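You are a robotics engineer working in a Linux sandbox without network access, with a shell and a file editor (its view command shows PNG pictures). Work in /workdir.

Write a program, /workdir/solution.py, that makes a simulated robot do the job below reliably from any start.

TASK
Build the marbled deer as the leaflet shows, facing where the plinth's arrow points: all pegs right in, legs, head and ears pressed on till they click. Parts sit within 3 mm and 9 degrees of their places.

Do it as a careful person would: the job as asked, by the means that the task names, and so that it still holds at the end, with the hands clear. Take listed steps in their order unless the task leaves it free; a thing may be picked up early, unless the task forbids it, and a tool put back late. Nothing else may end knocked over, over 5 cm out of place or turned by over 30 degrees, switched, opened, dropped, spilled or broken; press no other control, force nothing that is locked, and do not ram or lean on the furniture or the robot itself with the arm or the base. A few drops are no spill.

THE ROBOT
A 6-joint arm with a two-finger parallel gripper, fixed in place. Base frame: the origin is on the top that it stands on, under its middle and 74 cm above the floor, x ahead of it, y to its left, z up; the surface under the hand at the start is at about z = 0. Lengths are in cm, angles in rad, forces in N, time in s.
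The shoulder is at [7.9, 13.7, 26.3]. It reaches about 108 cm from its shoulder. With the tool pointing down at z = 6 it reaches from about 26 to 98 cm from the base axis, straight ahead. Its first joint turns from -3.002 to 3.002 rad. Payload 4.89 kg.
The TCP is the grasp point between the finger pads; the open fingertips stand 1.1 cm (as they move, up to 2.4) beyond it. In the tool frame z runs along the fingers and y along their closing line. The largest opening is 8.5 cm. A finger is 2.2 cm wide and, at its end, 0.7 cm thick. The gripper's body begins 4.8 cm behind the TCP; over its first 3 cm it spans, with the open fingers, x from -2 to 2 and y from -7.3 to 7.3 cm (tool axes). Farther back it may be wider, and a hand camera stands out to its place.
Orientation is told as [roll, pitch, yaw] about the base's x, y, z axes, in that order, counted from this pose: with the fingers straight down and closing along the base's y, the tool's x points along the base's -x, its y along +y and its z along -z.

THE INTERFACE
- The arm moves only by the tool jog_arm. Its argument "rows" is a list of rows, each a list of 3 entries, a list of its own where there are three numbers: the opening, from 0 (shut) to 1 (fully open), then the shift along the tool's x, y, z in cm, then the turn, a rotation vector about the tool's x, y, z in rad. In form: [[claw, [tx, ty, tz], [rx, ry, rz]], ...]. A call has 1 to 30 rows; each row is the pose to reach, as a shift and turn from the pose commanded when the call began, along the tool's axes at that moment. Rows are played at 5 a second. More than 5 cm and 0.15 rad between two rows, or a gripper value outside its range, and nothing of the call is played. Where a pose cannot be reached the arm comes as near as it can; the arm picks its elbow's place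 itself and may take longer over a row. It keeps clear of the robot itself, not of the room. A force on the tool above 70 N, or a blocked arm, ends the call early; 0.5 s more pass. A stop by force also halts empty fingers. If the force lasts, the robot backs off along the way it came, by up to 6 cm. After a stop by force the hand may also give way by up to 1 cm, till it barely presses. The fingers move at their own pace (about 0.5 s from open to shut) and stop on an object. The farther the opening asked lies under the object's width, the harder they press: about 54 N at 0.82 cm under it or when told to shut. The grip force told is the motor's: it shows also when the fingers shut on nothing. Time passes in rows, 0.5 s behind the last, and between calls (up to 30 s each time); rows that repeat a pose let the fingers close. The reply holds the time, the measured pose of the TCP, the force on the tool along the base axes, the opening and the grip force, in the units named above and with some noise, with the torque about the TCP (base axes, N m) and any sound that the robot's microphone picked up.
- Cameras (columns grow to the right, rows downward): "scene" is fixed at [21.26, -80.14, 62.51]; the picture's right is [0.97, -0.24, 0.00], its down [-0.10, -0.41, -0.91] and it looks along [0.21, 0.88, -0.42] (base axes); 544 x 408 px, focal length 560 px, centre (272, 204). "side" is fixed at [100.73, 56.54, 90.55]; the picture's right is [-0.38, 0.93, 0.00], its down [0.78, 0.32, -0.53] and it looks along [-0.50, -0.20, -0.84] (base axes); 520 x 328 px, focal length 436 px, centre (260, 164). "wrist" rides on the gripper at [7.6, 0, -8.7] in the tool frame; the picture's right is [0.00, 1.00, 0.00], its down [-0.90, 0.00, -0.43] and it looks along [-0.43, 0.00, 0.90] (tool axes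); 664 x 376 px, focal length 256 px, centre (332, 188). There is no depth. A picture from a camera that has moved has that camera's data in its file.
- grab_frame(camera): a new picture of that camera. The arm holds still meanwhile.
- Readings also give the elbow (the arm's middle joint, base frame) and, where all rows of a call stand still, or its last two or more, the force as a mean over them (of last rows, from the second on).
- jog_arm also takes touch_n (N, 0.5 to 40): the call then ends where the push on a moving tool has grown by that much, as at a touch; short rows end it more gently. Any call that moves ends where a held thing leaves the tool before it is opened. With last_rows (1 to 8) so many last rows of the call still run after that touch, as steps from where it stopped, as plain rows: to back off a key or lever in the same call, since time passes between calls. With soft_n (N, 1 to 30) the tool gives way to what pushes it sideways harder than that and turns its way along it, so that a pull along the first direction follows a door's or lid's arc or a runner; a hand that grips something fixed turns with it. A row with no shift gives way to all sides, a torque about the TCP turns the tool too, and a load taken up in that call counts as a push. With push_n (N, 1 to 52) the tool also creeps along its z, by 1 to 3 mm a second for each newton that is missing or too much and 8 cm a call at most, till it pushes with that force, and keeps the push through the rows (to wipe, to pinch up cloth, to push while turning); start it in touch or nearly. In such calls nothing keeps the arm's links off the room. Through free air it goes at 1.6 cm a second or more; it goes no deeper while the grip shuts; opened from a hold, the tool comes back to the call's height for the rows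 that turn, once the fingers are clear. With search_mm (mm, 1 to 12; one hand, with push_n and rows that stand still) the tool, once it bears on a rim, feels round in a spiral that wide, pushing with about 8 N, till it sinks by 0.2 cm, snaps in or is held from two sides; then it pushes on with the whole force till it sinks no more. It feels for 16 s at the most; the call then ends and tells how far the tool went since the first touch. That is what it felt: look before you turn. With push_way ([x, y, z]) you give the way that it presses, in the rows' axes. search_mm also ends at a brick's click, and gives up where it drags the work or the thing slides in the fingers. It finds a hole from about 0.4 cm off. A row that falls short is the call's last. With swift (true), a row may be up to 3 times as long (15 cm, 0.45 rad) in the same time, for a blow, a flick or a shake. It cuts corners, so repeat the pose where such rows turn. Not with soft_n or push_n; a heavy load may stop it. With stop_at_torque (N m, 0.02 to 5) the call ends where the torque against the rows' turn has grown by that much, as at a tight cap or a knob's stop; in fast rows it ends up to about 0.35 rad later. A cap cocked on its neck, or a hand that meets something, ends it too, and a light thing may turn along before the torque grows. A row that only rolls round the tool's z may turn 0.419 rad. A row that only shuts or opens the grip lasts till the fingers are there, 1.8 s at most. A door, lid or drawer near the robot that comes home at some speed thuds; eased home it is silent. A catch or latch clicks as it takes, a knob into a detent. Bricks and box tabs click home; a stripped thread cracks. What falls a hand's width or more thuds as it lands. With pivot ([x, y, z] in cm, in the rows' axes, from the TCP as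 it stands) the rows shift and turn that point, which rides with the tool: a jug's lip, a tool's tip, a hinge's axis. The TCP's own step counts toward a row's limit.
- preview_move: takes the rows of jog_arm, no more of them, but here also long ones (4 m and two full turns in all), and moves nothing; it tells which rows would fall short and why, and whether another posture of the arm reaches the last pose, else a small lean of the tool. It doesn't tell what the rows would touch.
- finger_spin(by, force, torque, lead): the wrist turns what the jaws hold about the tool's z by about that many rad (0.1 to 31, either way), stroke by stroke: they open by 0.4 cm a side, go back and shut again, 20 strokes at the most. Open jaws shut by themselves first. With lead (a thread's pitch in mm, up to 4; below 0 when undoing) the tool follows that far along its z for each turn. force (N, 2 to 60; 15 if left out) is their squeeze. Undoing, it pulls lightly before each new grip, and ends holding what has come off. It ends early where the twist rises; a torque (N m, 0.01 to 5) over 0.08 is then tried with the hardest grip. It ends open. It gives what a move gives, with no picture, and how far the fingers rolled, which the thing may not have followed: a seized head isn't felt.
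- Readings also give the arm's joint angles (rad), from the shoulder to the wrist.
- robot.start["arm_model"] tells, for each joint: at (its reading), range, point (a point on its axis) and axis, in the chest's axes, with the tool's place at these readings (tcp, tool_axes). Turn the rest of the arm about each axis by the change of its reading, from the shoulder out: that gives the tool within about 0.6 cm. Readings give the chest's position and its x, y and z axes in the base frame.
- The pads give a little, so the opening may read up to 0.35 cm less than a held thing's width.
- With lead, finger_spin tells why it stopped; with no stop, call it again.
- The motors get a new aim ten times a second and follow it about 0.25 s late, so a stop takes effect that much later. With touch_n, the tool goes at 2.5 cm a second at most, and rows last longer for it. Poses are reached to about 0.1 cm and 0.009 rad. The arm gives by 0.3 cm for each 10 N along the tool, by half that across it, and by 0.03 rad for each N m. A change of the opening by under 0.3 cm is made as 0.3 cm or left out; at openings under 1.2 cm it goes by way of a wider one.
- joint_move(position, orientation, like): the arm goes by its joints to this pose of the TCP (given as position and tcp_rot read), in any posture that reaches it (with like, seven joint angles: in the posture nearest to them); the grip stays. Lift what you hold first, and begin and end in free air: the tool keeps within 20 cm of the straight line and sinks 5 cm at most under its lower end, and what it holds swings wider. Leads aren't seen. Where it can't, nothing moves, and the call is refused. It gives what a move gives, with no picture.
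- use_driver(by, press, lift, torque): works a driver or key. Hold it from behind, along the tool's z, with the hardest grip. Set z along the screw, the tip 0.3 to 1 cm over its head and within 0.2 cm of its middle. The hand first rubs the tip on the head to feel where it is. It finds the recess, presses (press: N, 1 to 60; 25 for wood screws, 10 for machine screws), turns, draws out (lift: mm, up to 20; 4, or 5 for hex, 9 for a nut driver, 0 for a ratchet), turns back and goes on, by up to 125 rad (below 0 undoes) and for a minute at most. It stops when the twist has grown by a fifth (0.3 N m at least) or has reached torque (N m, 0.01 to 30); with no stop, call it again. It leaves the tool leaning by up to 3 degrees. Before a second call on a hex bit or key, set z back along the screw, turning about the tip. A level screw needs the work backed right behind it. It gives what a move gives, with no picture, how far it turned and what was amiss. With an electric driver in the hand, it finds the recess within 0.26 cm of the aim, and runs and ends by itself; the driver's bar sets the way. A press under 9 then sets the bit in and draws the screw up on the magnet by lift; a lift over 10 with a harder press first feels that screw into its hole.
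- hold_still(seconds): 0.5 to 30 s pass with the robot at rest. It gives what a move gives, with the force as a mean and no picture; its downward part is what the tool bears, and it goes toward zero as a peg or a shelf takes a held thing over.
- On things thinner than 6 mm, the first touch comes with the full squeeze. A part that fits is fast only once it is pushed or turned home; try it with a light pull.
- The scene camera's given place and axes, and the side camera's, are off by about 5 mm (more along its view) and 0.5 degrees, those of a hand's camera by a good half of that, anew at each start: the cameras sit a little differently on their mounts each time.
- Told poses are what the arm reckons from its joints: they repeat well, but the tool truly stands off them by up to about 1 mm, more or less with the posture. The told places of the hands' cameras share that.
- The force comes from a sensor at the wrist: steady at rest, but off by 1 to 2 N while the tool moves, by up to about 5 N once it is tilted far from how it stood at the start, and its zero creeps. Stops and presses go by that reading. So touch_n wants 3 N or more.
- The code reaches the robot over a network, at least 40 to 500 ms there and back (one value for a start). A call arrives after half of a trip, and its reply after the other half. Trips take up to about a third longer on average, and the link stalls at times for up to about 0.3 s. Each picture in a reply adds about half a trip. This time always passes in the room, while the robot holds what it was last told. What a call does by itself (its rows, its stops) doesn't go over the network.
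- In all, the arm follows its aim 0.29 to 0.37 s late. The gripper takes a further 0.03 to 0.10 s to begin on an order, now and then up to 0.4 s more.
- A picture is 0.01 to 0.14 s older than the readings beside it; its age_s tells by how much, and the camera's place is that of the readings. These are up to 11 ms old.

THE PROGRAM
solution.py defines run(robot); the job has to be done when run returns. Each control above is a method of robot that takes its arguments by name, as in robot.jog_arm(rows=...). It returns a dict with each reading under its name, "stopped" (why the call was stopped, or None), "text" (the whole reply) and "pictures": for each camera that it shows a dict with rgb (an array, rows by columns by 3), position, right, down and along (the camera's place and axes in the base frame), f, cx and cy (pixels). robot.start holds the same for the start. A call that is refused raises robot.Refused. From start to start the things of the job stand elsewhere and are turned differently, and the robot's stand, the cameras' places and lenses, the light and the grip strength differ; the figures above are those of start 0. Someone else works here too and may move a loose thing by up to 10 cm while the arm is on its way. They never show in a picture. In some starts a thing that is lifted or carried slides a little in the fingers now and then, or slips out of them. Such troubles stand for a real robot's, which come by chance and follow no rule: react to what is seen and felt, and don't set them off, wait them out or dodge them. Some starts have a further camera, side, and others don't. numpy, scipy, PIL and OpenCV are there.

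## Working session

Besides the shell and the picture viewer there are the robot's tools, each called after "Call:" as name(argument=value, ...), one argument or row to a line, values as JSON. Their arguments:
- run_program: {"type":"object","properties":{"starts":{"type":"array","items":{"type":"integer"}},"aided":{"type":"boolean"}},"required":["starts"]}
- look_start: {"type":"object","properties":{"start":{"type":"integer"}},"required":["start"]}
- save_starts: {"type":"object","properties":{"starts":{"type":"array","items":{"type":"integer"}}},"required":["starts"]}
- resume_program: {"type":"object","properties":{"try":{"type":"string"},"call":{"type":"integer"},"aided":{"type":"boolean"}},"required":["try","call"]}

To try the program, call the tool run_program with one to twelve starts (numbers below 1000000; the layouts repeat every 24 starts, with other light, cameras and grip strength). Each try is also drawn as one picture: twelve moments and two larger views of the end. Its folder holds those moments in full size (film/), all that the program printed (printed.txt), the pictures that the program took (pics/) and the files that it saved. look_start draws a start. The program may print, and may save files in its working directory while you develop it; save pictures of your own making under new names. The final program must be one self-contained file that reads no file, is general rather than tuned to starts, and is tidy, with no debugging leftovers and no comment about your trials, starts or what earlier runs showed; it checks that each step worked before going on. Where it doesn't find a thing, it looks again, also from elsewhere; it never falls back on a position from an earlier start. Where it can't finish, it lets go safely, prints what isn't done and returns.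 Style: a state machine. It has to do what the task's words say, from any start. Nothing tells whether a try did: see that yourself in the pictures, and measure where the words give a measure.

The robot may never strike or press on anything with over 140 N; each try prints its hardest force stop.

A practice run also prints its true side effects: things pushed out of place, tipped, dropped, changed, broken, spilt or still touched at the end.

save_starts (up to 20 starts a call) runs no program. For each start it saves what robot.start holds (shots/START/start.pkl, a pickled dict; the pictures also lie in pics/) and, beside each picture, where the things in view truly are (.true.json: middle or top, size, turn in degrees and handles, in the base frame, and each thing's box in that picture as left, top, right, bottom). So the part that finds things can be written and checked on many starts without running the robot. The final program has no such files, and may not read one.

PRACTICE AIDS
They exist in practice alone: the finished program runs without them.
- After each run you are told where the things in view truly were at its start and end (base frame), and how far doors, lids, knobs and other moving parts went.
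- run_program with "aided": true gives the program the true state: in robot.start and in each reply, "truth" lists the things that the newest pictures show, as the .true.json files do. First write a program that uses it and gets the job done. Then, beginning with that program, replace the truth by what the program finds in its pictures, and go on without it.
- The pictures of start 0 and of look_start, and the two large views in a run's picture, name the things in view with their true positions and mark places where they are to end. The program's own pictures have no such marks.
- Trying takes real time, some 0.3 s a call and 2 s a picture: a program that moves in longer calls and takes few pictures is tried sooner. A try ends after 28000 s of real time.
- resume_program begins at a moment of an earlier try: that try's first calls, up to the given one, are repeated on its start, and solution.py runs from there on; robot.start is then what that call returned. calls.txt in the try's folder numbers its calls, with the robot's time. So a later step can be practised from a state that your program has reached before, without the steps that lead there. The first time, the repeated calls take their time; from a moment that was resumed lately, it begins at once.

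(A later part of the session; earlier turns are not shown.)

```bash
cd /workdir; cat dev/src/c_edges.py dev/src/d_fit.py
```

```text
# ---------------------------------------------------------------- pictures and edge fitting

def ramp(v, low, high):
    return np.clip((v - low) / (high - low), 0, 1)


def likeness(rgb, colour):
    """How much balanced pixels (the table is 1, 1, 1) look like a colour, from 0 to 1."""
    r, g, b = np.moveaxis(np.log(np.maximum(rgb, 0) + 0.06), -1, 0)
    light = rgb.mean(-1)
    if colour == "blue":
        return ramp(b - r, 0.12, 0.3) * ramp(g - r, -0.03, 0.06) * ramp(b - g, 0.0, 0.08)
    if colour == "pink":
        return ramp(r - g, 0.12, 0.28) * ramp(b - g, -0.1, 0.0) * ramp(r - b, 0.0, 0.08)
    if colour == "teal":
        return ramp(g - r, 0.25, 0.5) * ramp(g - b, -0.15, -0.03)
    if colour == "gold":
        return ramp(g - b, 0.45, 0.8) * ramp(r - g, 0.05, 0.18)
    if colour == "wood":
        return ramp(r - b, 0.2, 0.35) * ramp(g - b, 0.1, 0.2) * ramp(r - g, 0.03, 0.1) * ramp(g - b, 0.9, 0.6)
    tint = np.maximum(np.abs(r - g), np.abs(b - g))
    if colour == "white":
        return ramp(tint, 0.3, 0.15) * ramp(light, 0.3, 0.6)
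    if colour == "black":
        return ramp(light, 0.85, 0.5) * ramp(tint, 0.55, 0.35)
    return ramp(rgb[..., 1], 0.9, 0.5)


class Camera:
    """A camera's place on its holder, and how well that is known."""

    def __init__(self, mount):
        self.mount = mount


class View:
    """A picture with the pose of what holds the camera, and the solids that stand in its way."""

    def __init__(self, picture, holder, camera, screens=()):
        rgb = picture["rgb"].astype(np.float32)
        some = rgb[::4, ::4].reshape(-1, 3)
        plain = (np.ptp(some, axis=1) < 0.35 * some.max(1)) & (some.mean(1) > 60)
        self.grey = np.median(some[plain], 0) if plain.sum() > 200 else np.full(3, 128, np.float32)
        self.rgb = rgb / self.grey
        self.f, self.centre = picture["f"], np.array([picture["cx"], picture["cy"]]) - 0.5
        self.size = np.array(rgb.shape[1::-1])
        self.holder, self.camera, self.screens = holder, camera, list(screens)

    @property
    def pose(self):
        return self.holder @ self.camera.mount

    def pixels(self, local):
        return self.centre + self.f * local[..., :2] / np.maximum(local[..., 2:], 0.5)

    def project(self, points):
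        return self.pixels(carry(inverse(self.pose), points))

    def rays(self, pixels):
        flat = (np.asarray(pixels, float) - self.centre) / self.f
        return np.concatenate([flat, np.ones_like(flat[..., :1])], -1) @ self.pose[:3, :3].T

    def on_level(self, pixels, z):
        eye, rays = self.pose[:3, 3], self.rays(pixels)
        return eye + rays * (z - eye[2]) / np.minimum(rays[..., 2:], -0.02)

    def inside(self, pixels, border=3):
        return ((pixels >= border) & (pixels <= self.size - 1 - border)).all(-1)

    def sample(self, pixels):
        where = np.asarray(pixels, np.float32)
        flat = where.reshape(len(where), -1, 2)
        got = cv2.remap(self.rgb, flat, None, cv2.INTER_CUBIC, borderMode=cv2.BORDER_REPLICATE)
        return got.reshape(where.shape[:-1] + (3,))


Edges = namedtuple("Edges", "points pixels normals colours crease source")


def outline(shape, T, view, screens=(), spacing=2.0):
    """Points along the edges of a shape at pose T that the view should show."""
    to_camera = inverse(view.pose) @ T
    eye = inverse(to_camera)[:3, 3]
    pieces = []
    for i, solid in enumerate(shape.solids):
        local = carry(to_camera, solid.points)
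        if local[:, 2].min() < 1.0:
            continue
        order = cv2.convexHull(view.pixels(local).astype(np.float32), returnPoints=False).ravel()
        loop = solid.points[order]
        pieces.append((loop, np.roll(loop, -1, 0), solid.colour, i, False, 0, order))
        if len(solid.lines):
            sight = unit(eye - solid.lines[:, 0])[:, None]
            shown = np.flatnonzero(((solid.lines[:, 2:] * sight).sum(-1) > 0.15).all(1))
            if len(shown):
                pieces.append((solid.lines[shown, 0], solid.lines[shown, 1], solid.colour, i, True, 1, shown))
    for i, mark in enumerate(shape.marks):
        if unit(eye - mark.points.mean(0)) @ mark.normal > 0.3:
            order = np.arange(len(mark.points))
            if cv2.contourArea(view.pixels(carry(to_camera, mark.points)).astype(np.float32), True) < 0:
                order = order[::-1]
            loop = mark.points[order]
            pieces.append((loop, np.roll(loop, -1, 0), mark.colour, -1 - i, False, 2, order))
    found = []
    for start, end, colour, owner, crease, kind, order in pieces:
        step = view.pixels(carry(to_camera, end)) - view.pixels(carry(to_camera, start))
        length = np.linalg.norm(step, axis=1) + 1e-9
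        total = np.cumsum(length)
        at = np.arange(spacing / 2, total[-1], max(spacing, total[-1] / 250))
        k = np.searchsorted(total, at)
        share = 1 - (total[k] - at) / length[k]
        n = len(at)
        found.append((start[k] + (end[k] - start[k]) * share[:, None], step[k, ::-1] * [1, -1] / length[k, None],
                      np.full(n, colour, "U6"), np.full(n, owner), np.full(n, crease),
                      np.c_[np.full(n, kind), np.full(n, owner), order[k], np.roll(order, -1)[k], share]))
    if not found:
        return Edges(np.zeros((0, 3)), np.zeros((0, 2)), np.zeros((0, 2)), np.zeros(0, "U6"), np.zeros(0, bool), np.zeros((0, 5)))
    points, normals, colours, owners, crease, source = (np.concatenate(c) for c in zip(*found))
    pixels = view.pixels(carry(to_camera, points))
    keep = view.inside(pixels)
    rays = points - eye
    reach = np.linalg.norm(rays, axis=1)
    for i, solid in enumerate(shape.solids):
        depth = (1 - solid.entry(eye, rays)) * reach
        keep &= (owners == i) | (depth < np.where(owners < 0, 0.6, 0.0))
    world = carry(T, points)
    eye = view.pose[:3, 3]
    keep &= first_hit(list(screens) + view.screens, eye, world - eye, 0.12) > 1 - 0.15 / reach
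    return Edges(points[keep], pixels[keep], normals[keep], colours[keep], crease[keep], source[keep])


CONTRAST = np.array([[0.3, 0.59, 0.11], [0.7, -0.7, 0.0], [-0.3, -0.3, 0.6]], np.float32).T


def find_edges(view, edges, window):
    """For each edge point, the offset of the picture's edge along its normal, and how sure that is."""
    n = len(edges.pixels)
    if not n:
        return np.zeros(0), np.zeros(0)
    steps = np.arange(-2 * round(2 * window) - 6, 2 * round(2 * window) + 7) / 2
    along = edges.normals[:, ::-1] * [1, -1]
    line = edges.pixels[:, None] + steps[:, None] * edges.normals[:, None]
    rgb = sum(view.sample(line + side * along[:, None]) for side in (-0.8, 0, 0.8)) / 3
    change = (rgb[:, 4:-2] + rgb[:, 5:-1] / 2 - rgb[:, 2:-4] - rgb[:, 1:-5] / 2) @ CONTRAST / 2
    inner, outer = rgb[:, :-6], rgb[:, 6:]
    slope = np.linalg.norm(change, axis=-1)
    strength = slope / (0.25 + (inner + outer).mean(-1) / 2)
    fits = np.ones_like(strength)
    for colour in set(edges.colours):
        rows = (edges.colours == colour) & ~edges.crease
        fits[rows] = 0.15 + 0.85 * likeness(inner[rows], colour)
        if colour == "hole":
            fits[rows] *= change[rows, :, 0] > 0
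        elif colour != "white":
            fits[rows] *= 1 - 0.5 * likeness(outer[rows], colour)
    offsets = steps[3:-3]
    peak = np.zeros_like(strength, bool)
    peak[:, 1:-1] = (slope[:, 1:-1] >= slope[:, :-2]) & (slope[:, 1:-1] > slope[:, 2:])
    sure = peak * fits * strength ** 2 / (strength ** 2 + 0.035 ** 2)
    best = (sure * (0.1 + np.minimum(strength, 0.2)) * np.exp(-0.5 * (offsets / window) ** 2)).argmax(1)
    best = np.clip(best, 1, len(offsets) - 2)
    row = np.arange(n)
    before, here, after = (slope[row, best + k] for k in (-1, 0, 1))
    fine = np.clip((after - before) / np.maximum(2 * here - before - after, 1e-6) / 4, -0.25, 0.25)
    return offsets[best] + fine, sure[row, best] * np.where(edges.crease, 0.4, 1.0)


def pixel_gradient(view, local, normals):
    """How a point's pixel moves along the normal as the point moves along the camera's axes."""
    flat = (normals * local[:, :2]).sum(1, keepdims=True) / local[:, 2:]
    return np.c_[normals, -flat] * view.f / local[:, 2:]
Fit = namedtuple("Fit", "pose score spread seen")
WIDE, NEAR, FINE = (8, 6, 4, 3, 2, 1.5, 1, 1), (4, 3, 2, 1.5, 1, 1), (2, 1.5, 1, 1)
EDGE_NOISE, VIEW_NOISE = 1.0, 0.015


def weights(offsets, sure, window):
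    return sure / (1 + (offsets / (0.3 + 0.4 * window)) ** 2) ** 2 / EDGE_NOISE ** 2


def drop_unknowns(H, g, spreads):
    """Takes the last unknowns, which have these spreads about zero, out of normal equations."""
    n = len(g) - len(spreads)
    gain = H[:n, n:] @ np.linalg.inv(H[n:, n:] + np.diag(1 / np.square(spreads)))
    return H[:n, :n] - gain @ H[n:, :n], g[:n] - gain @ g[n:]


def fit(shape, start, views, spread, windows=NEAR, screens=(), axes=np.eye(3), prior=None, pivot=None, spacing=2.0):
    """The pose at which the shape's edges lie best on those of the pictures.

    spread tells how far it may be from prior: three shifts of the pivot and three turns, along axes.
    The score is the share of the edges that the pictures bear out.
    """
    prior = start if prior is None else prior
    pivot = shape.middle if pivot is None else pivot
    T, hold = start, 1 / np.square(spread)
    for window in windows:
        centre = carry(T, pivot)
        H, g, hits, seen = np.zeros((7, 7)), np.zeros(7), 0.0, 0.0
        for view in views:
            edges = outline(shape, T, view, screens, spacing * (1.5 if window > 2 else 1))
            if len(edges.points) < 4:
                continue
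            offsets, sure = find_edges(view, edges, window)
            world, pose = carry(T, edges.points), view.pose
            slope = pixel_gradient(view, carry(inverse(pose), world), edges.normals) @ pose[:3, :3].T
            swell = np.where(edges.crease, 0.0, 1.0)
            J = np.c_[slope @ axes, np.cross(world - centre, slope) @ axes, swell, slope]
            w = weights(offsets, sure, window)
            dH, dg = drop_unknowns(J.T @ (J * w[:, None]), J.T @ (w * offsets), [VIEW_NOISE if len(views) > 1 else 1e-4] * 3)
            H, g = H + dH, g + dg
            hits += (ramp(sure, 0.1, 0.4) * ramp(np.abs(offsets), 1.5, 0.7))[~edges.crease].sum()
            seen += swell.sum()
        H, g = drop_unknowns(H, g, [0.15])
        back = np.r_[(carry(prior, pivot) - centre) @ axes, Rotation.from_matrix(prior[:3, :3] @ T[:3, :3].T).as_rotvec() @ axes]
        H = H + np.diag(hold)
        change = np.linalg.solve(H, g + hold * back)
        R = turn(axes @ change[3:])
        T = frame(centre + axes @ change[:3] - R @ centre, R) @ T
    return Fit(T, hits / max(seen, 1), np.sqrt(np.diag(np.linalg.inv(H))), seen)


def calibrate(camera, targets, windows):
    """Finds the camera's true place on the hand. targets: [shape, pose, views, spread of the pose]."""
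    for window in windows:
        H, g, back = np.diag([4.0] * 3 + [1e4] * 3), np.zeros(6), []
        for shape, T, views, spread in targets:
            A, b = np.zeros((12, 12)), np.zeros(12)
            for view in views:
                edges = outline(shape, T, view)
                offsets, sure = find_edges(view, edges, window)
                C = inverse(view.pose) @ T
                local = carry(C, edges.points)
                slope = pixel_gradient(view, local, edges.normals)
                own = slope @ C[:3, :3]
                J = np.c_[-slope, -np.cross(local, slope), own, np.cross(edges.points, own), slope]
                w = weights(offsets, sure, window)
                dA, db = drop_unknowns(J.T @ (J * w[:, None]), J.T @ (w * offsets), [VIEW_NOISE] * 3)
                A, b = A + dA, b + db
            dH, dg = drop_unknowns(A, b, spread)
            H, g = H + dH, g + dg
            back.append((A[6:, 6:] + np.diag(1 / np.square(spread)), A[6:, :6], b[6:]))
        change = np.linalg.solve(H, g)
        camera.mount = camera.mount @ frame(change[:3], change[3:])
        for target, (own, mixed, b) in zip(targets, back):
            step = np.linalg.solve(own, b - mixed @ change)
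            target[1] = target[1] @ frame(step[:3], step[3:])
```

```bash
cd /workdir; cat dev/src/e_arm.py dev/src/f_hand.py dev/src/g_grasps.py
```

```text
# ---------------------------------------------------------------- the arm's shape and reach

BASE = np.array([6.0, 0.0, 26.3])
UPPER_ARM, FOREARM, SIDE_STEP, WRIST_LINK, HAND_LENGTH = 42.5, 39.2, 13.4, 10.0, 24.2
JOINT_LOW = np.array([-2.9, -1.55, 0.2, -1.05, 0.33, -3.0])
JOINT_HIGH = np.array([2.9, 1.9, 2.78, 4.65, 2.8, 3.0])
HAND_DOWN = np.diag([-1.0, 1.0, -1.0])
FLANGE = np.array([[-1.0, 0, 0], [0, 0, 1], [0, 1, 0]])
FULL_WIDTH = 8.5
STAND = [box((-21, -20, 0), (16.5, 14.5, 10.2), "black"), box((-19.5, -19, 0), (-12.5, -12, 150), "black")]


def about(axis, angles):
    return turn(np.asarray(angles)[..., None] * axis)


def joints(T):
    """Joint angles (elbow up) for one or many hand poses; NaN where it is out of reach."""
    R = T[..., :3, :3]
    wrist = T[..., :3, 3] - HAND_LENGTH * R[..., 2] - BASE
    with np.errstate(invalid="ignore"):
        out = np.sqrt(wrist[..., 0] ** 2 + wrist[..., 1] ** 2 - SIDE_STEP ** 2)
        q1 = np.arctan2(wrist[..., 1], wrist[..., 0]) - np.arctan2(SIDE_STEP, np.nan_to_num(out))
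        R = about(Z, -q1) @ R
        q5 = np.arccos(np.clip(R[..., 1, 2], -1, 1))
        pitch = np.arctan2(-R[..., 0, 2], -R[..., 2, 2])
        x, z = out - WRIST_LINK * np.cos(pitch), wrist[..., 2] + WRIST_LINK * np.sin(pitch)
        q3 = np.arccos((x * x + z * z - UPPER_ARM ** 2 - FOREARM ** 2) / (2 * UPPER_ARM * FOREARM))
    q2 = np.arctan2(x, z) - np.arctan2(FOREARM * np.sin(q3), UPPER_ARM + FOREARM * np.cos(q3))
    roll = about(X, q5) @ about(Y, -pitch) @ R @ FLANGE.T
    return np.stack([q1, q2, q3, q2 + q3 - pitch, q5, np.arctan2(roll[..., 0, 2], roll[..., 0, 0])], -1)


def links(q):
    """For rows of joint angles: hand poses, and shoulder, elbow (two sides) and the three wrist points."""
    swing, pitch = about(Z, q[:, 0]), about(Y, q[:, 1] + q[:, 2] - q[:, 3])
    elbow = about(Y, q[:, 1]) @ (UPPER_ARM * Z)
    wrist = elbow + about(Y, q[:, 1] + q[:, 2]) @ (FOREARM * Z)
    side = SIDE_STEP * Y
    points = np.stack([side + 0 * elbow, elbow + side, elbow, wrist, wrist + side, wrist + side + pitch @ (WRIST_LINK * X)], 1)
    points = BASE + points @ swing.transpose(0, 2, 1)
    T = np.tile(np.eye(4), (len(q), 1, 1))
    T[:, :3, :3] = swing @ pitch @ about(X, -q[:, 4]) @ about(Y, q[:, 5]) @ FLANGE
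    T[:, :3, 3] = points[:, 5] + HAND_LENGTH * T[:, :3, 2]
    return T, points


def tip_reach(width):
    """How far the fingertips stand beyond the TCP: they swing forward as they close."""
    return np.sqrt(5.75 ** 2 - (width / 2 - 0.57) ** 2) - 3.3


@lru_cache(None)
def finger_balls(width):
    """Balls (x, y, z, radius) that fill the two pads, and those that fill the rest of the hand."""
    tip, half = tip_reach(width), width / 2
    pad = [(x * (0.8 if z < 0.5 else 1), half + 0.35, tip - z, 0.35) for x in (-0.75, 0, 0.75) for z in (0.35, 0.9, 1.6, 2.4, 3.3)]
    rest = [(0, half + 0.7, tip - 1.3, 0.5), (0, half + 0.95, tip - 2.3, 0.75), (0, half + 1.4, tip - 3.5, 1.1), (0, half + 2.3, tip - 5.1, 1.2)]
    for share in (0, 0.4, 0.8):
        y, z = (1 - share) * np.array([half + 0.75, tip - 4.45]) + share * np.array([1.3, -7.75])
        rest += [(x, y, z, 0.75) for x in (-1.25, 0, 1.25)]
    rest += [(0, half / 2 + 3.6, tip / 2 - 7.4, 1.7), (0, 2.0, -6.9, 2.0), (0, 2.4, -9.2, 2.7)]
    pad, rest = (np.r_[balls, np.array(balls) * [1, -1, 1, 1]] for balls in (pad, rest))
    body = [(0, 0, -6.9, 2.1), (8.1, 0, -9.7, 2.4), (5.5, 0, -11.2, 1.3), (-4.5, 0, -9.6, 2.8)]
    return pad, np.r_[rest, body, [(0, 0, z, 4.4) for z in (-12.5, -15.5, -18.5, -21.5)]]


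def hand_balls(width):
    return np.concatenate(finger_balls(round(width, 1)))


def pad_shape(width):
    tip, solids = tip_reach(width) + 0.12, []
    for side in (-1, 1):
        inner, outer = side * (width / 2 + 0.034), side * (width / 2 + 0.7)
        corners = ((1.09, tip - 3.73), (1.09, tip - 0.56), (0.97, tip - 0.17), (0.69, tip))
        lines = [[(1.09, inner, tip - 0.56), (1.09, inner, tip - 3.73), X, -side * Y], [(1.09, outer, tip - 0.56), (1.09, outer, tip - 3.73), X, X],
                 [(1.09, inner, tip - 3.73), (1.09, outer, tip - 3.73), X, X]]
        points = [(u * x, y, z) for u in (-1, 1) for y in (inner, outer) for x, z in corners]
        solids.append(Solid(points, "black", BOX_FACES, lines).at((-0.04, 0, 0)))
    return Shape(solids)


def finger_screens(width):
    """What the hand hides from its own camera."""
    tip = tip_reach(width)
    back = [(0.8, 0.7, 0.3), (0.8, 1.1, 0.7), (1.4, 2.1, 3.0), (1.4, 0.1, 3.7), (2.0, 3.3, 5.0), (2.0, 0.0, 4.2), (2.0, 3.3, 7.0), (2.0, 0.0, 7.0)]
    backs = [Solid([(u * x, side * (width / 2 + y), tip - z) for u in (-1, 1) for x, y, z in back], "black") for side in (-1, 1)]
    return pad_shape(width).solids + backs + [box((-3, -7.3, -9), (3.3, 7.3, -5.0), "black")]


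def segment_gap(points, start, end):
    start, step = start[:, None], (end - start)[:, None]
    share = np.clip(((points - start) * step).sum(-1) / (step * step).sum(-1), 0, 1)
    return np.linalg.norm(points - start - share[..., None] * step, axis=-1)


def ball_gaps(centres, radii, solids, enough=4.0):
    """The least gap between each row of balls and the solids or the table."""
    least = np.minimum((centres[..., 2] - radii).min(1), enough)
    low, high = centres.min((0, 1)) - radii.max() - enough, centres.max((0, 1)) + radii.max() + enough
    for solid in solids:
        if (solid.middle + solid.radius < low).any() or (solid.middle - solid.radius > high).any():
            continue
        row, ball = np.nonzero(((centres - solid.middle) ** 2).sum(-1) < (solid.radius + radii + enough) ** 2)
        np.minimum.at(least, row, solid.gap(centres[row, ball]) - radii[ball])
    return least


def placed_balls(poses, balls):
    return balls[:, :3] @ poses[:, :3, :3].transpose(0, 2, 1) + poses[:, None, :3, 3]


def posture_margin(q):
    """How far, in cm, rows of joint angles keep the arm off itself; very low beyond the joints' ranges."""
    valid = ((q >= JOINT_LOW) & (q <= JOINT_HIGH)).all(1)
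    T, p = links(np.nan_to_num(q))
    hand = np.array([(0, 0, 0, 5.0), (0, 0, -7, 6.5), (8.1, 0, -9.7, 2.5), (0, 0, -13, 4.4), (0, 0, -19, 4.4)])
    centres = np.concatenate([placed_balls(T, hand), p[:, 4:]], 1)
    radii = np.r_[hand[:, 3], 5.5, 5.5]
    foot = np.broadcast_to(BASE, p[:, 0].shape)
    gaps = [segment_gap(centres, p[:, 0], p[:, 1]) - radii - 8.0, segment_gap(centres, foot * [1, 1, 0.3], foot) - radii - 9.0,
            segment_gap(centres[:, :5], p[:, 2], p[:, 3]) - radii[:5] - 5.5]
    return np.where(valid, np.concatenate(gaps, 1).min(1), -99.0)


def clearance(poses, balls, solids):
    """For hand poses: the least gap to the solids, with the arm's gaps counted 1.5 cm short."""
    poses = np.asarray(poses).reshape(-1, 4, 4)
    q = joints(poses)
    gap = np.minimum(posture_margin(q), 4.0)
    some = np.flatnonzero(gap > -50)
    if len(some):
        p = links(q[some])[1]
        chain = np.concatenate([np.linspace(p[:, a], p[:, b], n, axis=1) for a, b, n in ((0, 1, 6), (2, 3, 8), (3, 4, 3), (4, 5, 3))], 1)
        chain = np.concatenate([chain, 1.4 * p[:, 5:] - 0.4 * p[:, 4:5], 1.3 * p[:, 3:4] - 0.3 * p[:, 4:5]], 1)
        radii = np.r_[[8.0] * 6, [6.0] * 8, [5.6] * 6, 4.6, 5.0] + 1.5
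        gap[some] = np.min([gap[some], ball_gaps(chain[:, 2:], radii[2:], solids + STAND),
                            ball_gaps(placed_balls(poses[some], balls), balls[:, 3], solids + STAND)], 0)
    return gap


def straight(A, B, length=2.0, angle=0.1):
    """Poses on the straight way from A to B, without A."""
    d = twist(A, B)
    n = int(np.ceil(max(np.linalg.norm(d[:3]) / length, np.linalg.norm(d[3:]) / angle, 1e-6)))
    return [A @ frame(d[:3] * k / n, d[3:] * k / n) for k in range(1, n + 1)]


def by_joints(A, B):
    """Poses on the way from A to B on which the joints turn evenly and the height changes evenly."""
    qa, qb = joints(A), joints(B)
    if np.isnan(qa + qb).any():
        return None
    n = int(max(apart(A, B)[0] / 2.5, np.abs(qb - qa).max() / 0.08)) + 1
    poses = links(np.linspace(qa, qb, n + 1)[1:])[0]
    poses[:, :3, 3] = np.linspace(polar(A[:3, 3]), polar(B[:3, 3]), n + 1)[1:]
    radius, bearing = poses[:, 0, 3].copy(), poses[:, 1, 3].copy()
    poses[:, 0, 3], poses[:, 1, 3] = BASE[0] + radius * np.cos(bearing), radius * np.sin(bearing)
    return list(poses)


def polar(p):
    return np.array([np.hypot(p[0] - BASE[0], p[1]), np.arctan2(p[1], p[0] - BASE[0]), p[2]])


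def upright(T, height):
    """The hand pointing straight down over T, at that height, with its roll kept."""
    z = T[:3, 2]
    axis = np.cross(z, -Z)
    R = turn(axis / max(np.linalg.norm(axis), 1e-9) * np.arccos(np.clip(-z[2], -1, 1))) @ T[:3, :3]
    return frame((T[0, 3], T[1, 3], height), R)


def route(A, B, balls, solids):
    """Poses that lead from A to B clear of everything, or None."""
    ends = clearance([A, B], balls, solids)

    def clear(poses):
        places = np.array([T[:3, 3] for T in poses])
        from_ends = [end - 0.15 + 0.3 * np.linalg.norm(places - T[:3, 3], axis=1) for end, T in zip(ends, (A, B))]
        steps = np.abs(np.diff(joints(np.array([A] + poses)), axis=0))
        return (steps < 0.7).all() and (clearance(poses, balls, solids) >= np.minimum(np.min(from_ends, 0), 1.5)).all()

    def ways_out(T, height):
        lifted = shifted(T, Z * max(height - T[2, 3], 0))
        yield [lifted]
        backed = T @ frame(-Z * 5)
        yield [backed, shifted(backed, Z * max(height - backed[2, 3], 0))]
        radius, bearing, _ = polar(T[:3, 3])
        inward = np.array([np.cos(bearing), np.sin(bearing), 0]) * (np.clip(radius, 45, 70) - radius)
        yield [shifted(T, Z * 3 + inward * 0.1), shifted(upright(T, max(height, T[2, 3] + 4)), inward)]

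    if apart(A, B)[1] < 0.6 and clear(straight(A, B)):
        return straight(A, B)
    low = min(A[2, 3], B[2, 3])
    for height in low + np.array([0, 4, 8, 12, 17, 23, 30, 38, 46]):
        for out, back in itertools.product(ways_out(A, height), ways_out(B, height)):
            across = by_joints(out[-1], back[-1])
            if across is None:
                continue
            up, down = [A] + out, back[::-1] + [B]
            poses = sum(map(straight, up, up[1:]), []) + across + sum(map(straight, down, down[1:]), [])
            if clear(poses):
                return poses
    return None
# ---------------------------------------------------------------- driving the robot

class Trouble(Exception):
    """A step did not go as planned."""


def tool_pose(reading):
    return frame(reading["position"], Rotation.from_euler("xyz", reading["tcp_rot"]).as_matrix() @ HAND_DOWN)


def camera_pose(picture):
    u, _, v = np.linalg.svd(np.c_[picture["right"], picture["down"], picture["along"]])
    return frame(picture["position"], u @ v)


class Hand:
    """The robot's controls, in terms of hand poses in the base frame."""

    def __init__(self, robot):
        self.robot, self.reading = robot, robot.start
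        self.pose = self.aim = tool_pose(robot.start)
        self.told_mount = inverse(self.pose) @ camera_pose(robot.start["pictures"]["wrist"])
        self.camera = Camera(self.told_mount.copy())
        self.opening = FULL_WIDTH
        self.clicks = 0

    @property
    def width(self):
        return float(np.clip(self.reading["width"], 0, FULL_WIDTH))

    @property
    def force(self):
        return np.array(self.reading["force"])

    def note(self, reading):
        self.reading, self.pose = reading, tool_pose(reading)
        self.clicks += "click" in reading["text"]

    def play(self, poses, rest=0, **options):
        """Goes through the poses and rests at the last; returns why it stopped early, or None."""
        poses = list(poses) + [poses[-1]] * rest
        while poses:
            rows, last = [], np.zeros(6)
            while poses and len(rows) < 30 and np.linalg.norm(last[3:]) < 1.5:
                goal = twist(self.aim, poses[0])
                n = int(np.ceil(max(np.linalg.norm(goal[:3] - last[:3]) / 4.8, np.linalg.norm(goal[3:] - last[3:]) / 0.145, 1e-6)))
                last = last + (goal - last) / n
                rows.append([self.opening / FULL_WIDTH, last[:3].tolist(), last[3:].tolist()])
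                poses = poses[n == 1:]
            self.note(self.robot.jog_arm(rows=rows, **options))
            self.aim = self.aim @ frame(last[:3], last[3:])
            short = "out of reach" in self.reading["text"]
            if self.reading["stopped"] or short or "push_n" in options:
                self.aim = self.pose
            if self.reading["stopped"] or short:
                return self.reading["stopped"] or "out of reach"
        return None

    def go(self, poses):
        """A move through free air."""
        stopped = self.play(poses)
        if stopped:
            raise Trouble(f"a move was cut short: {stopped}")
        if apart(self.aim, self.pose)[0] > 0.3:
            self.aim = self.pose

    def move(self, T, pace=2.0):
        self.go(straight(self.aim, T, pace))

    def settle(self, T, pace=1.0):
        """Goes to T and takes out what the arm falls short of it."""
        self.move(T, pace)
        for _ in range(2):
            distance, angle = apart(self.pose, T)
            if distance < 0.02 and angle < 0.003:
                break
            self.go([T @ inverse(self.pose) @ self.aim])

    def set_opening(self, width, gently=False):
        width = float(np.clip(width, 0, FULL_WIDTH))
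        if gently:
            steps = np.linspace(self.opening, width, int(abs(width - self.opening) / 0.35) + 2)[1:]
            self.note(self.robot.jog_arm(rows=[[w / FULL_WIDTH, [0, 0, 0], [0, 0, 0]] for w in steps[-28:]]))
        self.opening = width
        self.play([self.aim], rest=1)

    def look(self):
        picture = self.robot.grab_frame(camera="wrist")["pictures"]["wrist"]
        self.pose = camera_pose(picture) @ inverse(self.told_mount)
        return View(picture, self.pose, self.camera, [s.moved(self.pose) for s in finger_screens(self.width)])

    def look_from(self, name):
        picture = self.robot.grab_frame(camera=name)["pictures"][name]
        return View(picture, camera_pose(picture), Camera(np.eye(4)))


def from_hand(view):
    """The same picture, with the hand's axes as the world."""
    other, back = copy.copy(view), inverse(view.holder)
    other.holder, other.screens = np.eye(4), [s.moved(back) for s in view.screens]
    return other
# ---------------------------------------------------------------- grasps

# hand: the hand's pose in the part's axes; width: the part's width between the pads; centre: the point between them
Grasp = namedtuple("Grasp", "hand width centre cost")


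def pinches(kind):
    """The ways to pinch a part: the point between the pads, the closing line, and a cost."""
    def round_z(point, angles, cost):
        return [(point, turn(Z * np.radians(a)) @ X, cost) for a in angles]

    if kind == "leg":
        return [((0, 0, 2.7), Y, 0), ((0, 0, 2.4), X, 0.5)] + round_z((0, 0, 2.7), (30, 60, 120, 150), 2)
    if kind == "body":
        return [((0, 0, 8.3), Y, 0), ((0, 0, 8.3), X, 0), ((0, 0, 3.2), Y, 1.5)]
    if kind == "head":
        return [((0, 0, 3.4), Y, 0)]
    if kind == "arm":
        return [((0, 0, 3.6), Y, 0), ((0, 0, 2.8), Y, 1)] + round_z((0, 0, 2.1), (0, 20, 40, 140, 160), 2) + round_z((0, 0, 2.8), (70, 110), 2)
    if kind == "muzzle":
        return [((0, 0, 1.2), X, 0), ((0, 0, 1.2), Z, 1)]
    if kind == "tail":
        return [((0, 0, 0.85), X, 0), ((0, 0, 0.95), Z, 1)]
    if kind == "collar":
        return [((0, 0, 0.28), X, 0)] + round_z((0, 0, 0.28), (25, 50, 130, 155), 0.5)
    if kind == "antler":
        return [((0.55, 0, 4.5), Y, 0), ((0, 0, 1.9), X, 1), ((0, 0, 1.9), Y, 1)]
    leaf = leaf_frame(1 if kind == "left ear" else -1)
    return [(carry(leaf, (0, 0, 0.1)), Y, 0), (carry(leaf, (0, 0, 0.1)), leaf[:3, 0], 0.5)]


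@lru_cache(None)
def grasps(kind):
    """Every grasp of a part in which only the pads touch it."""
    shape, found = SHAPES[kind], []
    for centre, line, cost in pinches(kind):
        centre = np.array(centre, float)
        held = min(shape.solids, key=lambda solid: solid.gap(centre))
        reach = (held.points - centre) @ line
        width, centre = np.ptp(reach), centre + line * (reach.max() + reach.min()) / 2
        first = Z if abs(line[2]) < 0.5 else Y
        first = unit(first - line * (first @ line))
        pad, rest = finger_balls(round(width + 0.1, 1))
        for angle, sign, depth, aside in itertools.product(np.radians(np.arange(0, 360, 10)), (1, -1), (0.2, 0.45, 0.8, 1.2), (0, -0.4, 0.4)):
            z = turn(line * angle) @ first
            x = np.cross(sign * line, z)
            T = frame(centre + z * (depth - tip_reach(width)) + x * aside, np.c_[x, sign * line, z])
            gaps = [min(solid.gap(carry(T, balls[:, :3])).__sub__(balls[:, 3]).min() for solid in shape.solids) for balls in (pad, rest)]
            if gaps[0] > -0.06 and gaps[1] > 0.1:
                found.append(Grasp(T, width, centre, cost + 0.9 * (1.2 - depth) ** 2 + 0.7 * abs(aside)))
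    return found


def lean(poses):
    return np.arccos(np.clip(-poses[..., 2, 2], -1, 1))


def least_clearance(poses, moves, balls, solids, needed):
    """The least clearance of each pose over the moves; a pose is dropped once it has less than needed."""
    gap = np.full(len(poses), np.inf)
    for move in moves:
        some = np.flatnonzero(gap >= needed)
        if len(some):
            gap[some] = np.minimum(gap[some], clearance(move(poses[some]), balls, solids))
    return gap


def backed_off(distance):
    return lambda poses: poses @ frame(-Z * distance)


def offset_by(shift):
    return lambda poses: frame(shift) @ poses


def grasp_costs(options, part_pose, solids, play, moves, most_lean):
    """What it costs to hold a part at that pose with each grasp, having opened by play; inf where it can't be."""
    hands = part_pose @ np.array([g.hand for g in options])
    widths = np.round([g.width for g in options], 1)
    gap = np.full(len(options), -1.0)
    for width in set(widths):
        some = np.flatnonzero((widths == width) & (lean(hands) < most_lean))
        opened = min(width + play, FULL_WIDTH)
        shut = least_clearance(hands[some], [backed_off(0)] + moves, hand_balls(width), solids, 0.08)
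        gap[some] = shut
        some = some[shut >= 0.08]
        gap[some] = np.minimum(gap[some], least_clearance(hands[some], map(backed_off, (0, 1.2, 2.5, 4)), hand_balls(opened), solids, 0.08))
    q = np.nan_to_num(joints(hands))
    strain = 2 * ramp(q[:, 2], 0.6, 0.2) + ramp(np.abs(q[:, 4] - np.pi / 2), 0.9, 1.25) + ramp(np.abs(q[:, 5]), 2.8, 3.0)
    return np.where(gap >= 0.08, 1.2 * lean(hands) ** 2 + 1.5 * ramp(gap, 0.5, 0.0) ** 2 + strain, np.inf)


def pick_costs(options, pose, solids, play):
    return grasp_costs(options, pose, solids, play, [offset_by(Z * 1.5), offset_by(Z * 3)], 1.05)


def seat_costs(options, pose, step, solids):
    out = -pose[:3, :3] @ step.way
    return grasp_costs(options, pose, solids, 0.8, [offset_by(out * (step.depth + d)) for d in (0, 2)], 1.65)
```

```bash
cd /workdir; cat dev/src/h_recognise.py dev/lib.py dev/t.py
```

```text
# ---------------------------------------------------------------- recognising parts

MAIN_COLOUR = {kind: shape.solids[0].colour for kind, shape in SHAPES.items()}
LYING = np.array([1.0, 1.0, 0.25, 0.1, 0.1, 0.5])
STANDING = np.array([1.0, 1.0, 0.12, 0.006, 0.006, 0.5])
ANYHOW = np.array([1.0, 1.0, 1.0, 0.4, 0.4, 0.5])


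def levelled(down):
    """The least turn that makes this direction point down."""
    axis = np.cross(down, -Z)
    size = np.linalg.norm(axis)
    return turn((axis / size if size > 1e-6 else X) * np.arctan2(size, -down[2]))


def spread_directions(n):
    z = 1 - (2 * np.arange(n) + 1) / n
    angle = np.arange(n) * np.pi * (3 - np.sqrt(5))
    return np.c_[np.sqrt(1 - z * z) * np.cos(angle), np.sqrt(1 - z * z) * np.sin(angle), z]


def on_table(kind, R, level=0.0):
    """The pose in which a part so turned rests on the table, with its middle over the origin."""
    shape = SHAPES[kind]
    middle = R @ shape.middle
    return frame((-middle[0], -middle[1], level - (shape.points @ R[2]).min()), R)


@lru_cache(None)
def resting_poses(kind):
    """The poses in which a part can lie or stand on the table, upright first if it can stand."""
    shape = SHAPES[kind]
    bulk = [np.prod(np.ptp(solid.points, axis=0)) for solid in shape.solids]
    weight = np.average([solid.middle for solid in shape.solids], 0, bulk)
    downs = np.r_[[-Z], spread_directions(1500)]
    height = ((shape.points - weight) @ downs.T).max(0)
    lowest = height <= np.where(downs @ downs.T > np.cos(0.16), height, np.inf).min(1)
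    found = [] if "ear" in kind or kind == "antler" else [-Z]
    for i in sorted(np.flatnonzero(lowest), key=lambda i: height[i]):
        if all(downs[i] @ other < np.cos(0.4) for other in found):
            found.append(downs[i])
    return [on_table(kind, levelled(down)) for down in found]


def paint(shape, T, view, corner, size, scale=1.0):
    """A picture of the shape's colours (numbered by PAINTS, 0 for none) in a window of the view."""
    image = np.zeros(size[::-1], np.uint8)
    C = inverse(view.pose) @ T
    eye = inverse(C)[:3, 3]
    layers = [(np.linalg.norm(s.middle - eye), s.points[::1 + len(s.points) // 200 * 2], s.colour) for s in shape.solids]
    layers += [(0, m.points, m.colour) for m in shape.marks if unit(eye - m.points.mean(0)) @ m.normal > 0.3]
    for _, points, colour in sorted(layers, key=lambda layer: -layer[0]):
        hull = cv2.convexHull(((view.pixels(carry(C, points)) - corner) * scale * 16).clip(-1e6, 1e6).astype(np.int32))
        cv2.fillConvexPoly(image, hull, PAINTS.index(colour), cv2.LINE_8, 4)
    return image


PAINTS = ["none", "blue", "pink", "teal", "gold", "wood", "white", "black", "hole", "gap"]


class Patch:
    """A square of a view round a place, with how much each pixel speaks for each paint."""

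    def __init__(self, view, place, radius, screens):
        self.view, eye = view, view.pose[:3, 3]
        depth = max((place - eye) @ view.pose[:3, 2], 3.0)
        half = radius * view.f * np.linalg.norm(place - eye) / depth ** 2
        self.scale = min(1.0, 40 / half)
        self.corner = view.project(place) - half
        self.size = (int(2 * half * self.scale) + 1,) * 2
        pixels = self.corner + np.stack(np.meshgrid(*map(np.arange, self.size)), -1) / self.scale
        rgb = view.sample(pixels)
        rays = unit(view.rays(pixels.reshape(-1, 2)))
        hit = first_hit(list(screens) + view.screens, eye, rays, 0.1).reshape(self.size)
        self.open = view.inside(pixels) & (hit > np.linalg.norm(place - eye))
        self.free = view.inside(pixels) & np.isinf(hit)
        plain = self.free & (likeness(rgb, "white") > 0.5)
        ground = np.median(rgb[plain].mean(-1)) if plain.sum() > 20 else 1.0
        light = rgb.mean(-1) / ground
        self.like = {colour: likeness(rgb, colour) for colour in PAINTS[1:6]}
        coloured = np.max(list(self.like.values()), 0)
        self.like["white"] = likeness(rgb, "white") * (0.35 + 0.65 * ramp(light, 1.02, 1.22))
        self.like["black"] = ramp(light, 0.75, 0.45) * (1 - coloured)
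        self.like["hole"] = ramp(rgb[..., 1] / ground, 0.7, 0.4)
        self.like["gap"] = 1 - self.like["teal"] / 2
        self.votes = np.array([0 * light] + [(self.like[colour] - 0.4) * self.open for colour in PAINTS[1:]], np.float32)

    def paint(self, shape, T):
        return paint(shape, T, self.view, self.corner, self.size, self.scale)

    def slide(self, shape, T):
        """Slides the shape across the view to where its colours fit best: the gain, and the pose."""
        image = self.paint(shape, T)
        rows, columns = np.nonzero(image)
        if len(rows) < 6:
            return 0.0, T
        image = image[rows.min():rows.max() + 1, columns.min():columns.max() + 1]
        total = sum(cv2.matchTemplate(self.votes[k], (image == k).astype(np.float32), cv2.TM_CCORR) for k in np.unique(image) if k)
        _, gain, _, (column, row) = cv2.minMaxLoc(total)
        middle = carry(T, shape.middle)
        moved = self.view.on_level(self.view.project(middle) + np.array([column - columns.min(), row - rows.min()]) / self.scale, middle[2])
        return gain, shifted(T, moved - middle)

    def agreement(self, shape, T):
        """How well the shape's colours are there, and nothing of its main colour is left over round it."""
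        image = self.paint(shape, T)
        inside = (image > 0) & self.open
        found = np.take_along_axis(self.votes, image[None].astype(int), 0)[0][inside] + 0.4
        width = max(3, int(0.25 * np.sqrt((image > 0).sum())))
        grow = [cv2.dilate(image, np.ones((2 * n + 1,) * 2, np.uint8)) > 0 for n in (1, width)]
        left = ramp(self.like[shape.solids[0].colour], 0.4, 1.0)[grow[1] & ~grow[0] & self.free].sum()
        return found.sum(), len(found) + left, inside.sum() / max((image > 0).sum(), 1)


Match = namedtuple("Match", "kind pose score")


def judge(kind, result, patches):
    agreed, area, _ = np.sum([patch.agreement(SHAPES[kind], result.pose) for patch in patches], 0)
    return Match(kind, result.pose, result.score * np.sqrt(agreed / max(area, 1)))


def refine(kind, T, views, screens, windows=NEAR, spread=None, **options):
    """Fits a loose part; one that stands upright on the table is held so."""
    shape = SHAPES[kind]
    if spread is None:
        spread = LYING
        if T[2, 2] > 0.99 and abs(T[2, 3]) < 0.3 and "ear" not in kind and kind != "antler":
            spread, options["prior"] = STANDING, frame((T[0, 3], T[1, 3], -0.05), Z * heading(T[:3, 0]))
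    return fit(shape, T, views, spread, windows, screens, **options)


def recognise(kinds, place, views, screens, poses=resting_poses, spread=None, tries=10):
    """The part and pose that best explain what the views show at a place, best first."""
    radius = max(SHAPES[kind].radius for kind in kinds) + 2.0
    patches = [Patch(view, place, radius, screens) for view in views if view.inside(view.project(place), 8)]
    patches = sorted((p for p in patches if p.open.mean() > 0.3), key=lambda p: -p.open.mean() * p.size[0] / p.scale)[:3]
    if not patches:
        return []
    views, guesses = [patch.view for patch in patches], []
    for kind in kinds:
        for rest, angle in itertools.product(poses(kind), np.radians(np.arange(0, 360, 15))):
            T = frame(place * [1, 1, 0], Z * angle) @ rest
            gain, T = patches[0].slide(SHAPES[kind], T)
            for patch in patches[1:]:
                gain += np.take_along_axis(patch.votes, patch.paint(SHAPES[kind], T)[None].astype(int), 0).sum()
            guesses.append((gain, kind, T))
    chosen = []
    for gain, kind, T in sorted(guesses, key=lambda guess: -guess[0]):
        alike = [other for name, other in chosen if name == kind]
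        if len(alike) < tries and len(chosen) < 2 * tries and all(apart(T, other)[1] > 0.45 for other in alike):
            chosen.append((kind, T))
    rough = [judge(kind, refine(kind, T, views, screens, (3, 2.5, 2, 1.5), spread), patches) for kind, T in chosen]
    rough = sorted(rough, key=lambda match: -match.score)[:4]
    return sorted((judge(m.kind, refine(m.kind, m.pose, views, screens, FINE, spread), patches) for m in rough), key=lambda m: -m.score)
import glob,pickle,sys,os,inspect,time
for f in ['head']+sorted(os.path.basename(x)[:-3] for x in glob.glob('/workdir/dev/src/?_*.py')):
    p=f'/workdir/dev/src/{f}.py'; exec(compile(open(p).read(),p,'exec'))
np.set_printoptions(precision=3,suppress=True,linewidth=170)
def grid(ims,n):
    h=max(i.shape[0] for i in ims);w=max(i.shape[1] for i in ims);r=(len(ims)+n-1)//n
    o=np.zeros((r*h,n*w,3),np.uint8)
    for k,i in enumerate(ims): o[k//n*h:k//n*h+i.shape[0],k%n*w:k%n*w+i.shape[1]]=i
    return o
def draw(view,shape,T,screens=(),size=300,label='',half=None):
    e=outline(shape,T,view,screens,1.5); o,w=find_edges(view,e,1.)
    P=view.project(carry(T,shape.points)); P=np.clip(P,0,view.size); c=(P.min(0)+P.max(0))/2; h=half or max(np.ptp(P,axis=0).max()/2+8,20); k=size/(2*h)
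    M=np.array([[-k,0,size/2+k*c[0]],[0,-k,size/2+k*c[1]]])
    im=cv2.warpAffine(np.clip(view.rgb*view.grey,0,255).astype(np.uint8)[:,:,::-1].copy(),M,(size,size),flags=cv2.INTER_CUBIC)
    for p,oo,ww in zip(e.pixels@M[:,:2].T+M[:,2],o,w):
        col=(0,255,0) if abs(oo)<.7 and ww>.15 else (0,0,255)
        cv2.circle(im,tuple((p*8).round().astype(int)),5,col,-1,cv2.LINE_AA,3)
    cv2.putText(im,label,(3,12),0,.42,(0,255,255),1)
    return im
from fitshape import load
from lib import *
import fitshape as F
for k in SHAPES:
    if k not in('block','leaflet','plinth'): print(k,[np.round(-T[2,:3],2).tolist() for T in resting_poses(k)])
objs,P=pickle.load(open('objs.pkl','rb'),) if 0 else (None,None)
G={'blue':['leg','arm','left ear','right ear'],'pink':['body','head'],'white':['tail','muzzle'],'teal':['collar']}
for run,s in(('006_start4',4),('007_start14',14)):
  ob,cam=load(run,s); cam.mount=cam.mount@(frame([-0.09,0.094,-0.065],[0,-.003,0]) if s==4 else frame([-0.108,0.06,0.263],[-.002,-.002,-.003]))
  for o in ob:
    if o.kind in('pads','block','antler','plinth'): continue
    vs=[View.__new__(View) for v in o.views[:2]]
    for a,b in zip(vs,o.views): a.__dict__.update(b.__dict__); a.screens=[x.moved(a.holder) for x in finger_screens(8.5)]
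    t=time.time(); m=recognise(G[MAIN_COLOUR[o.kind.replace('ear','left ear')]],np.array(o.t['centre'])+[.5,-.5,0],vs,[])
    print(o.kind,[(x.kind,round(float(x.score),2)) for x in m],(carry(m[0].pose,SHAPES[m[0].kind].middle)-o.t['centre']).round(2),round(np.degrees(heading(m[0].pose[:3,0]))),o.t['yaw'],round(time.time()-t,1))
```

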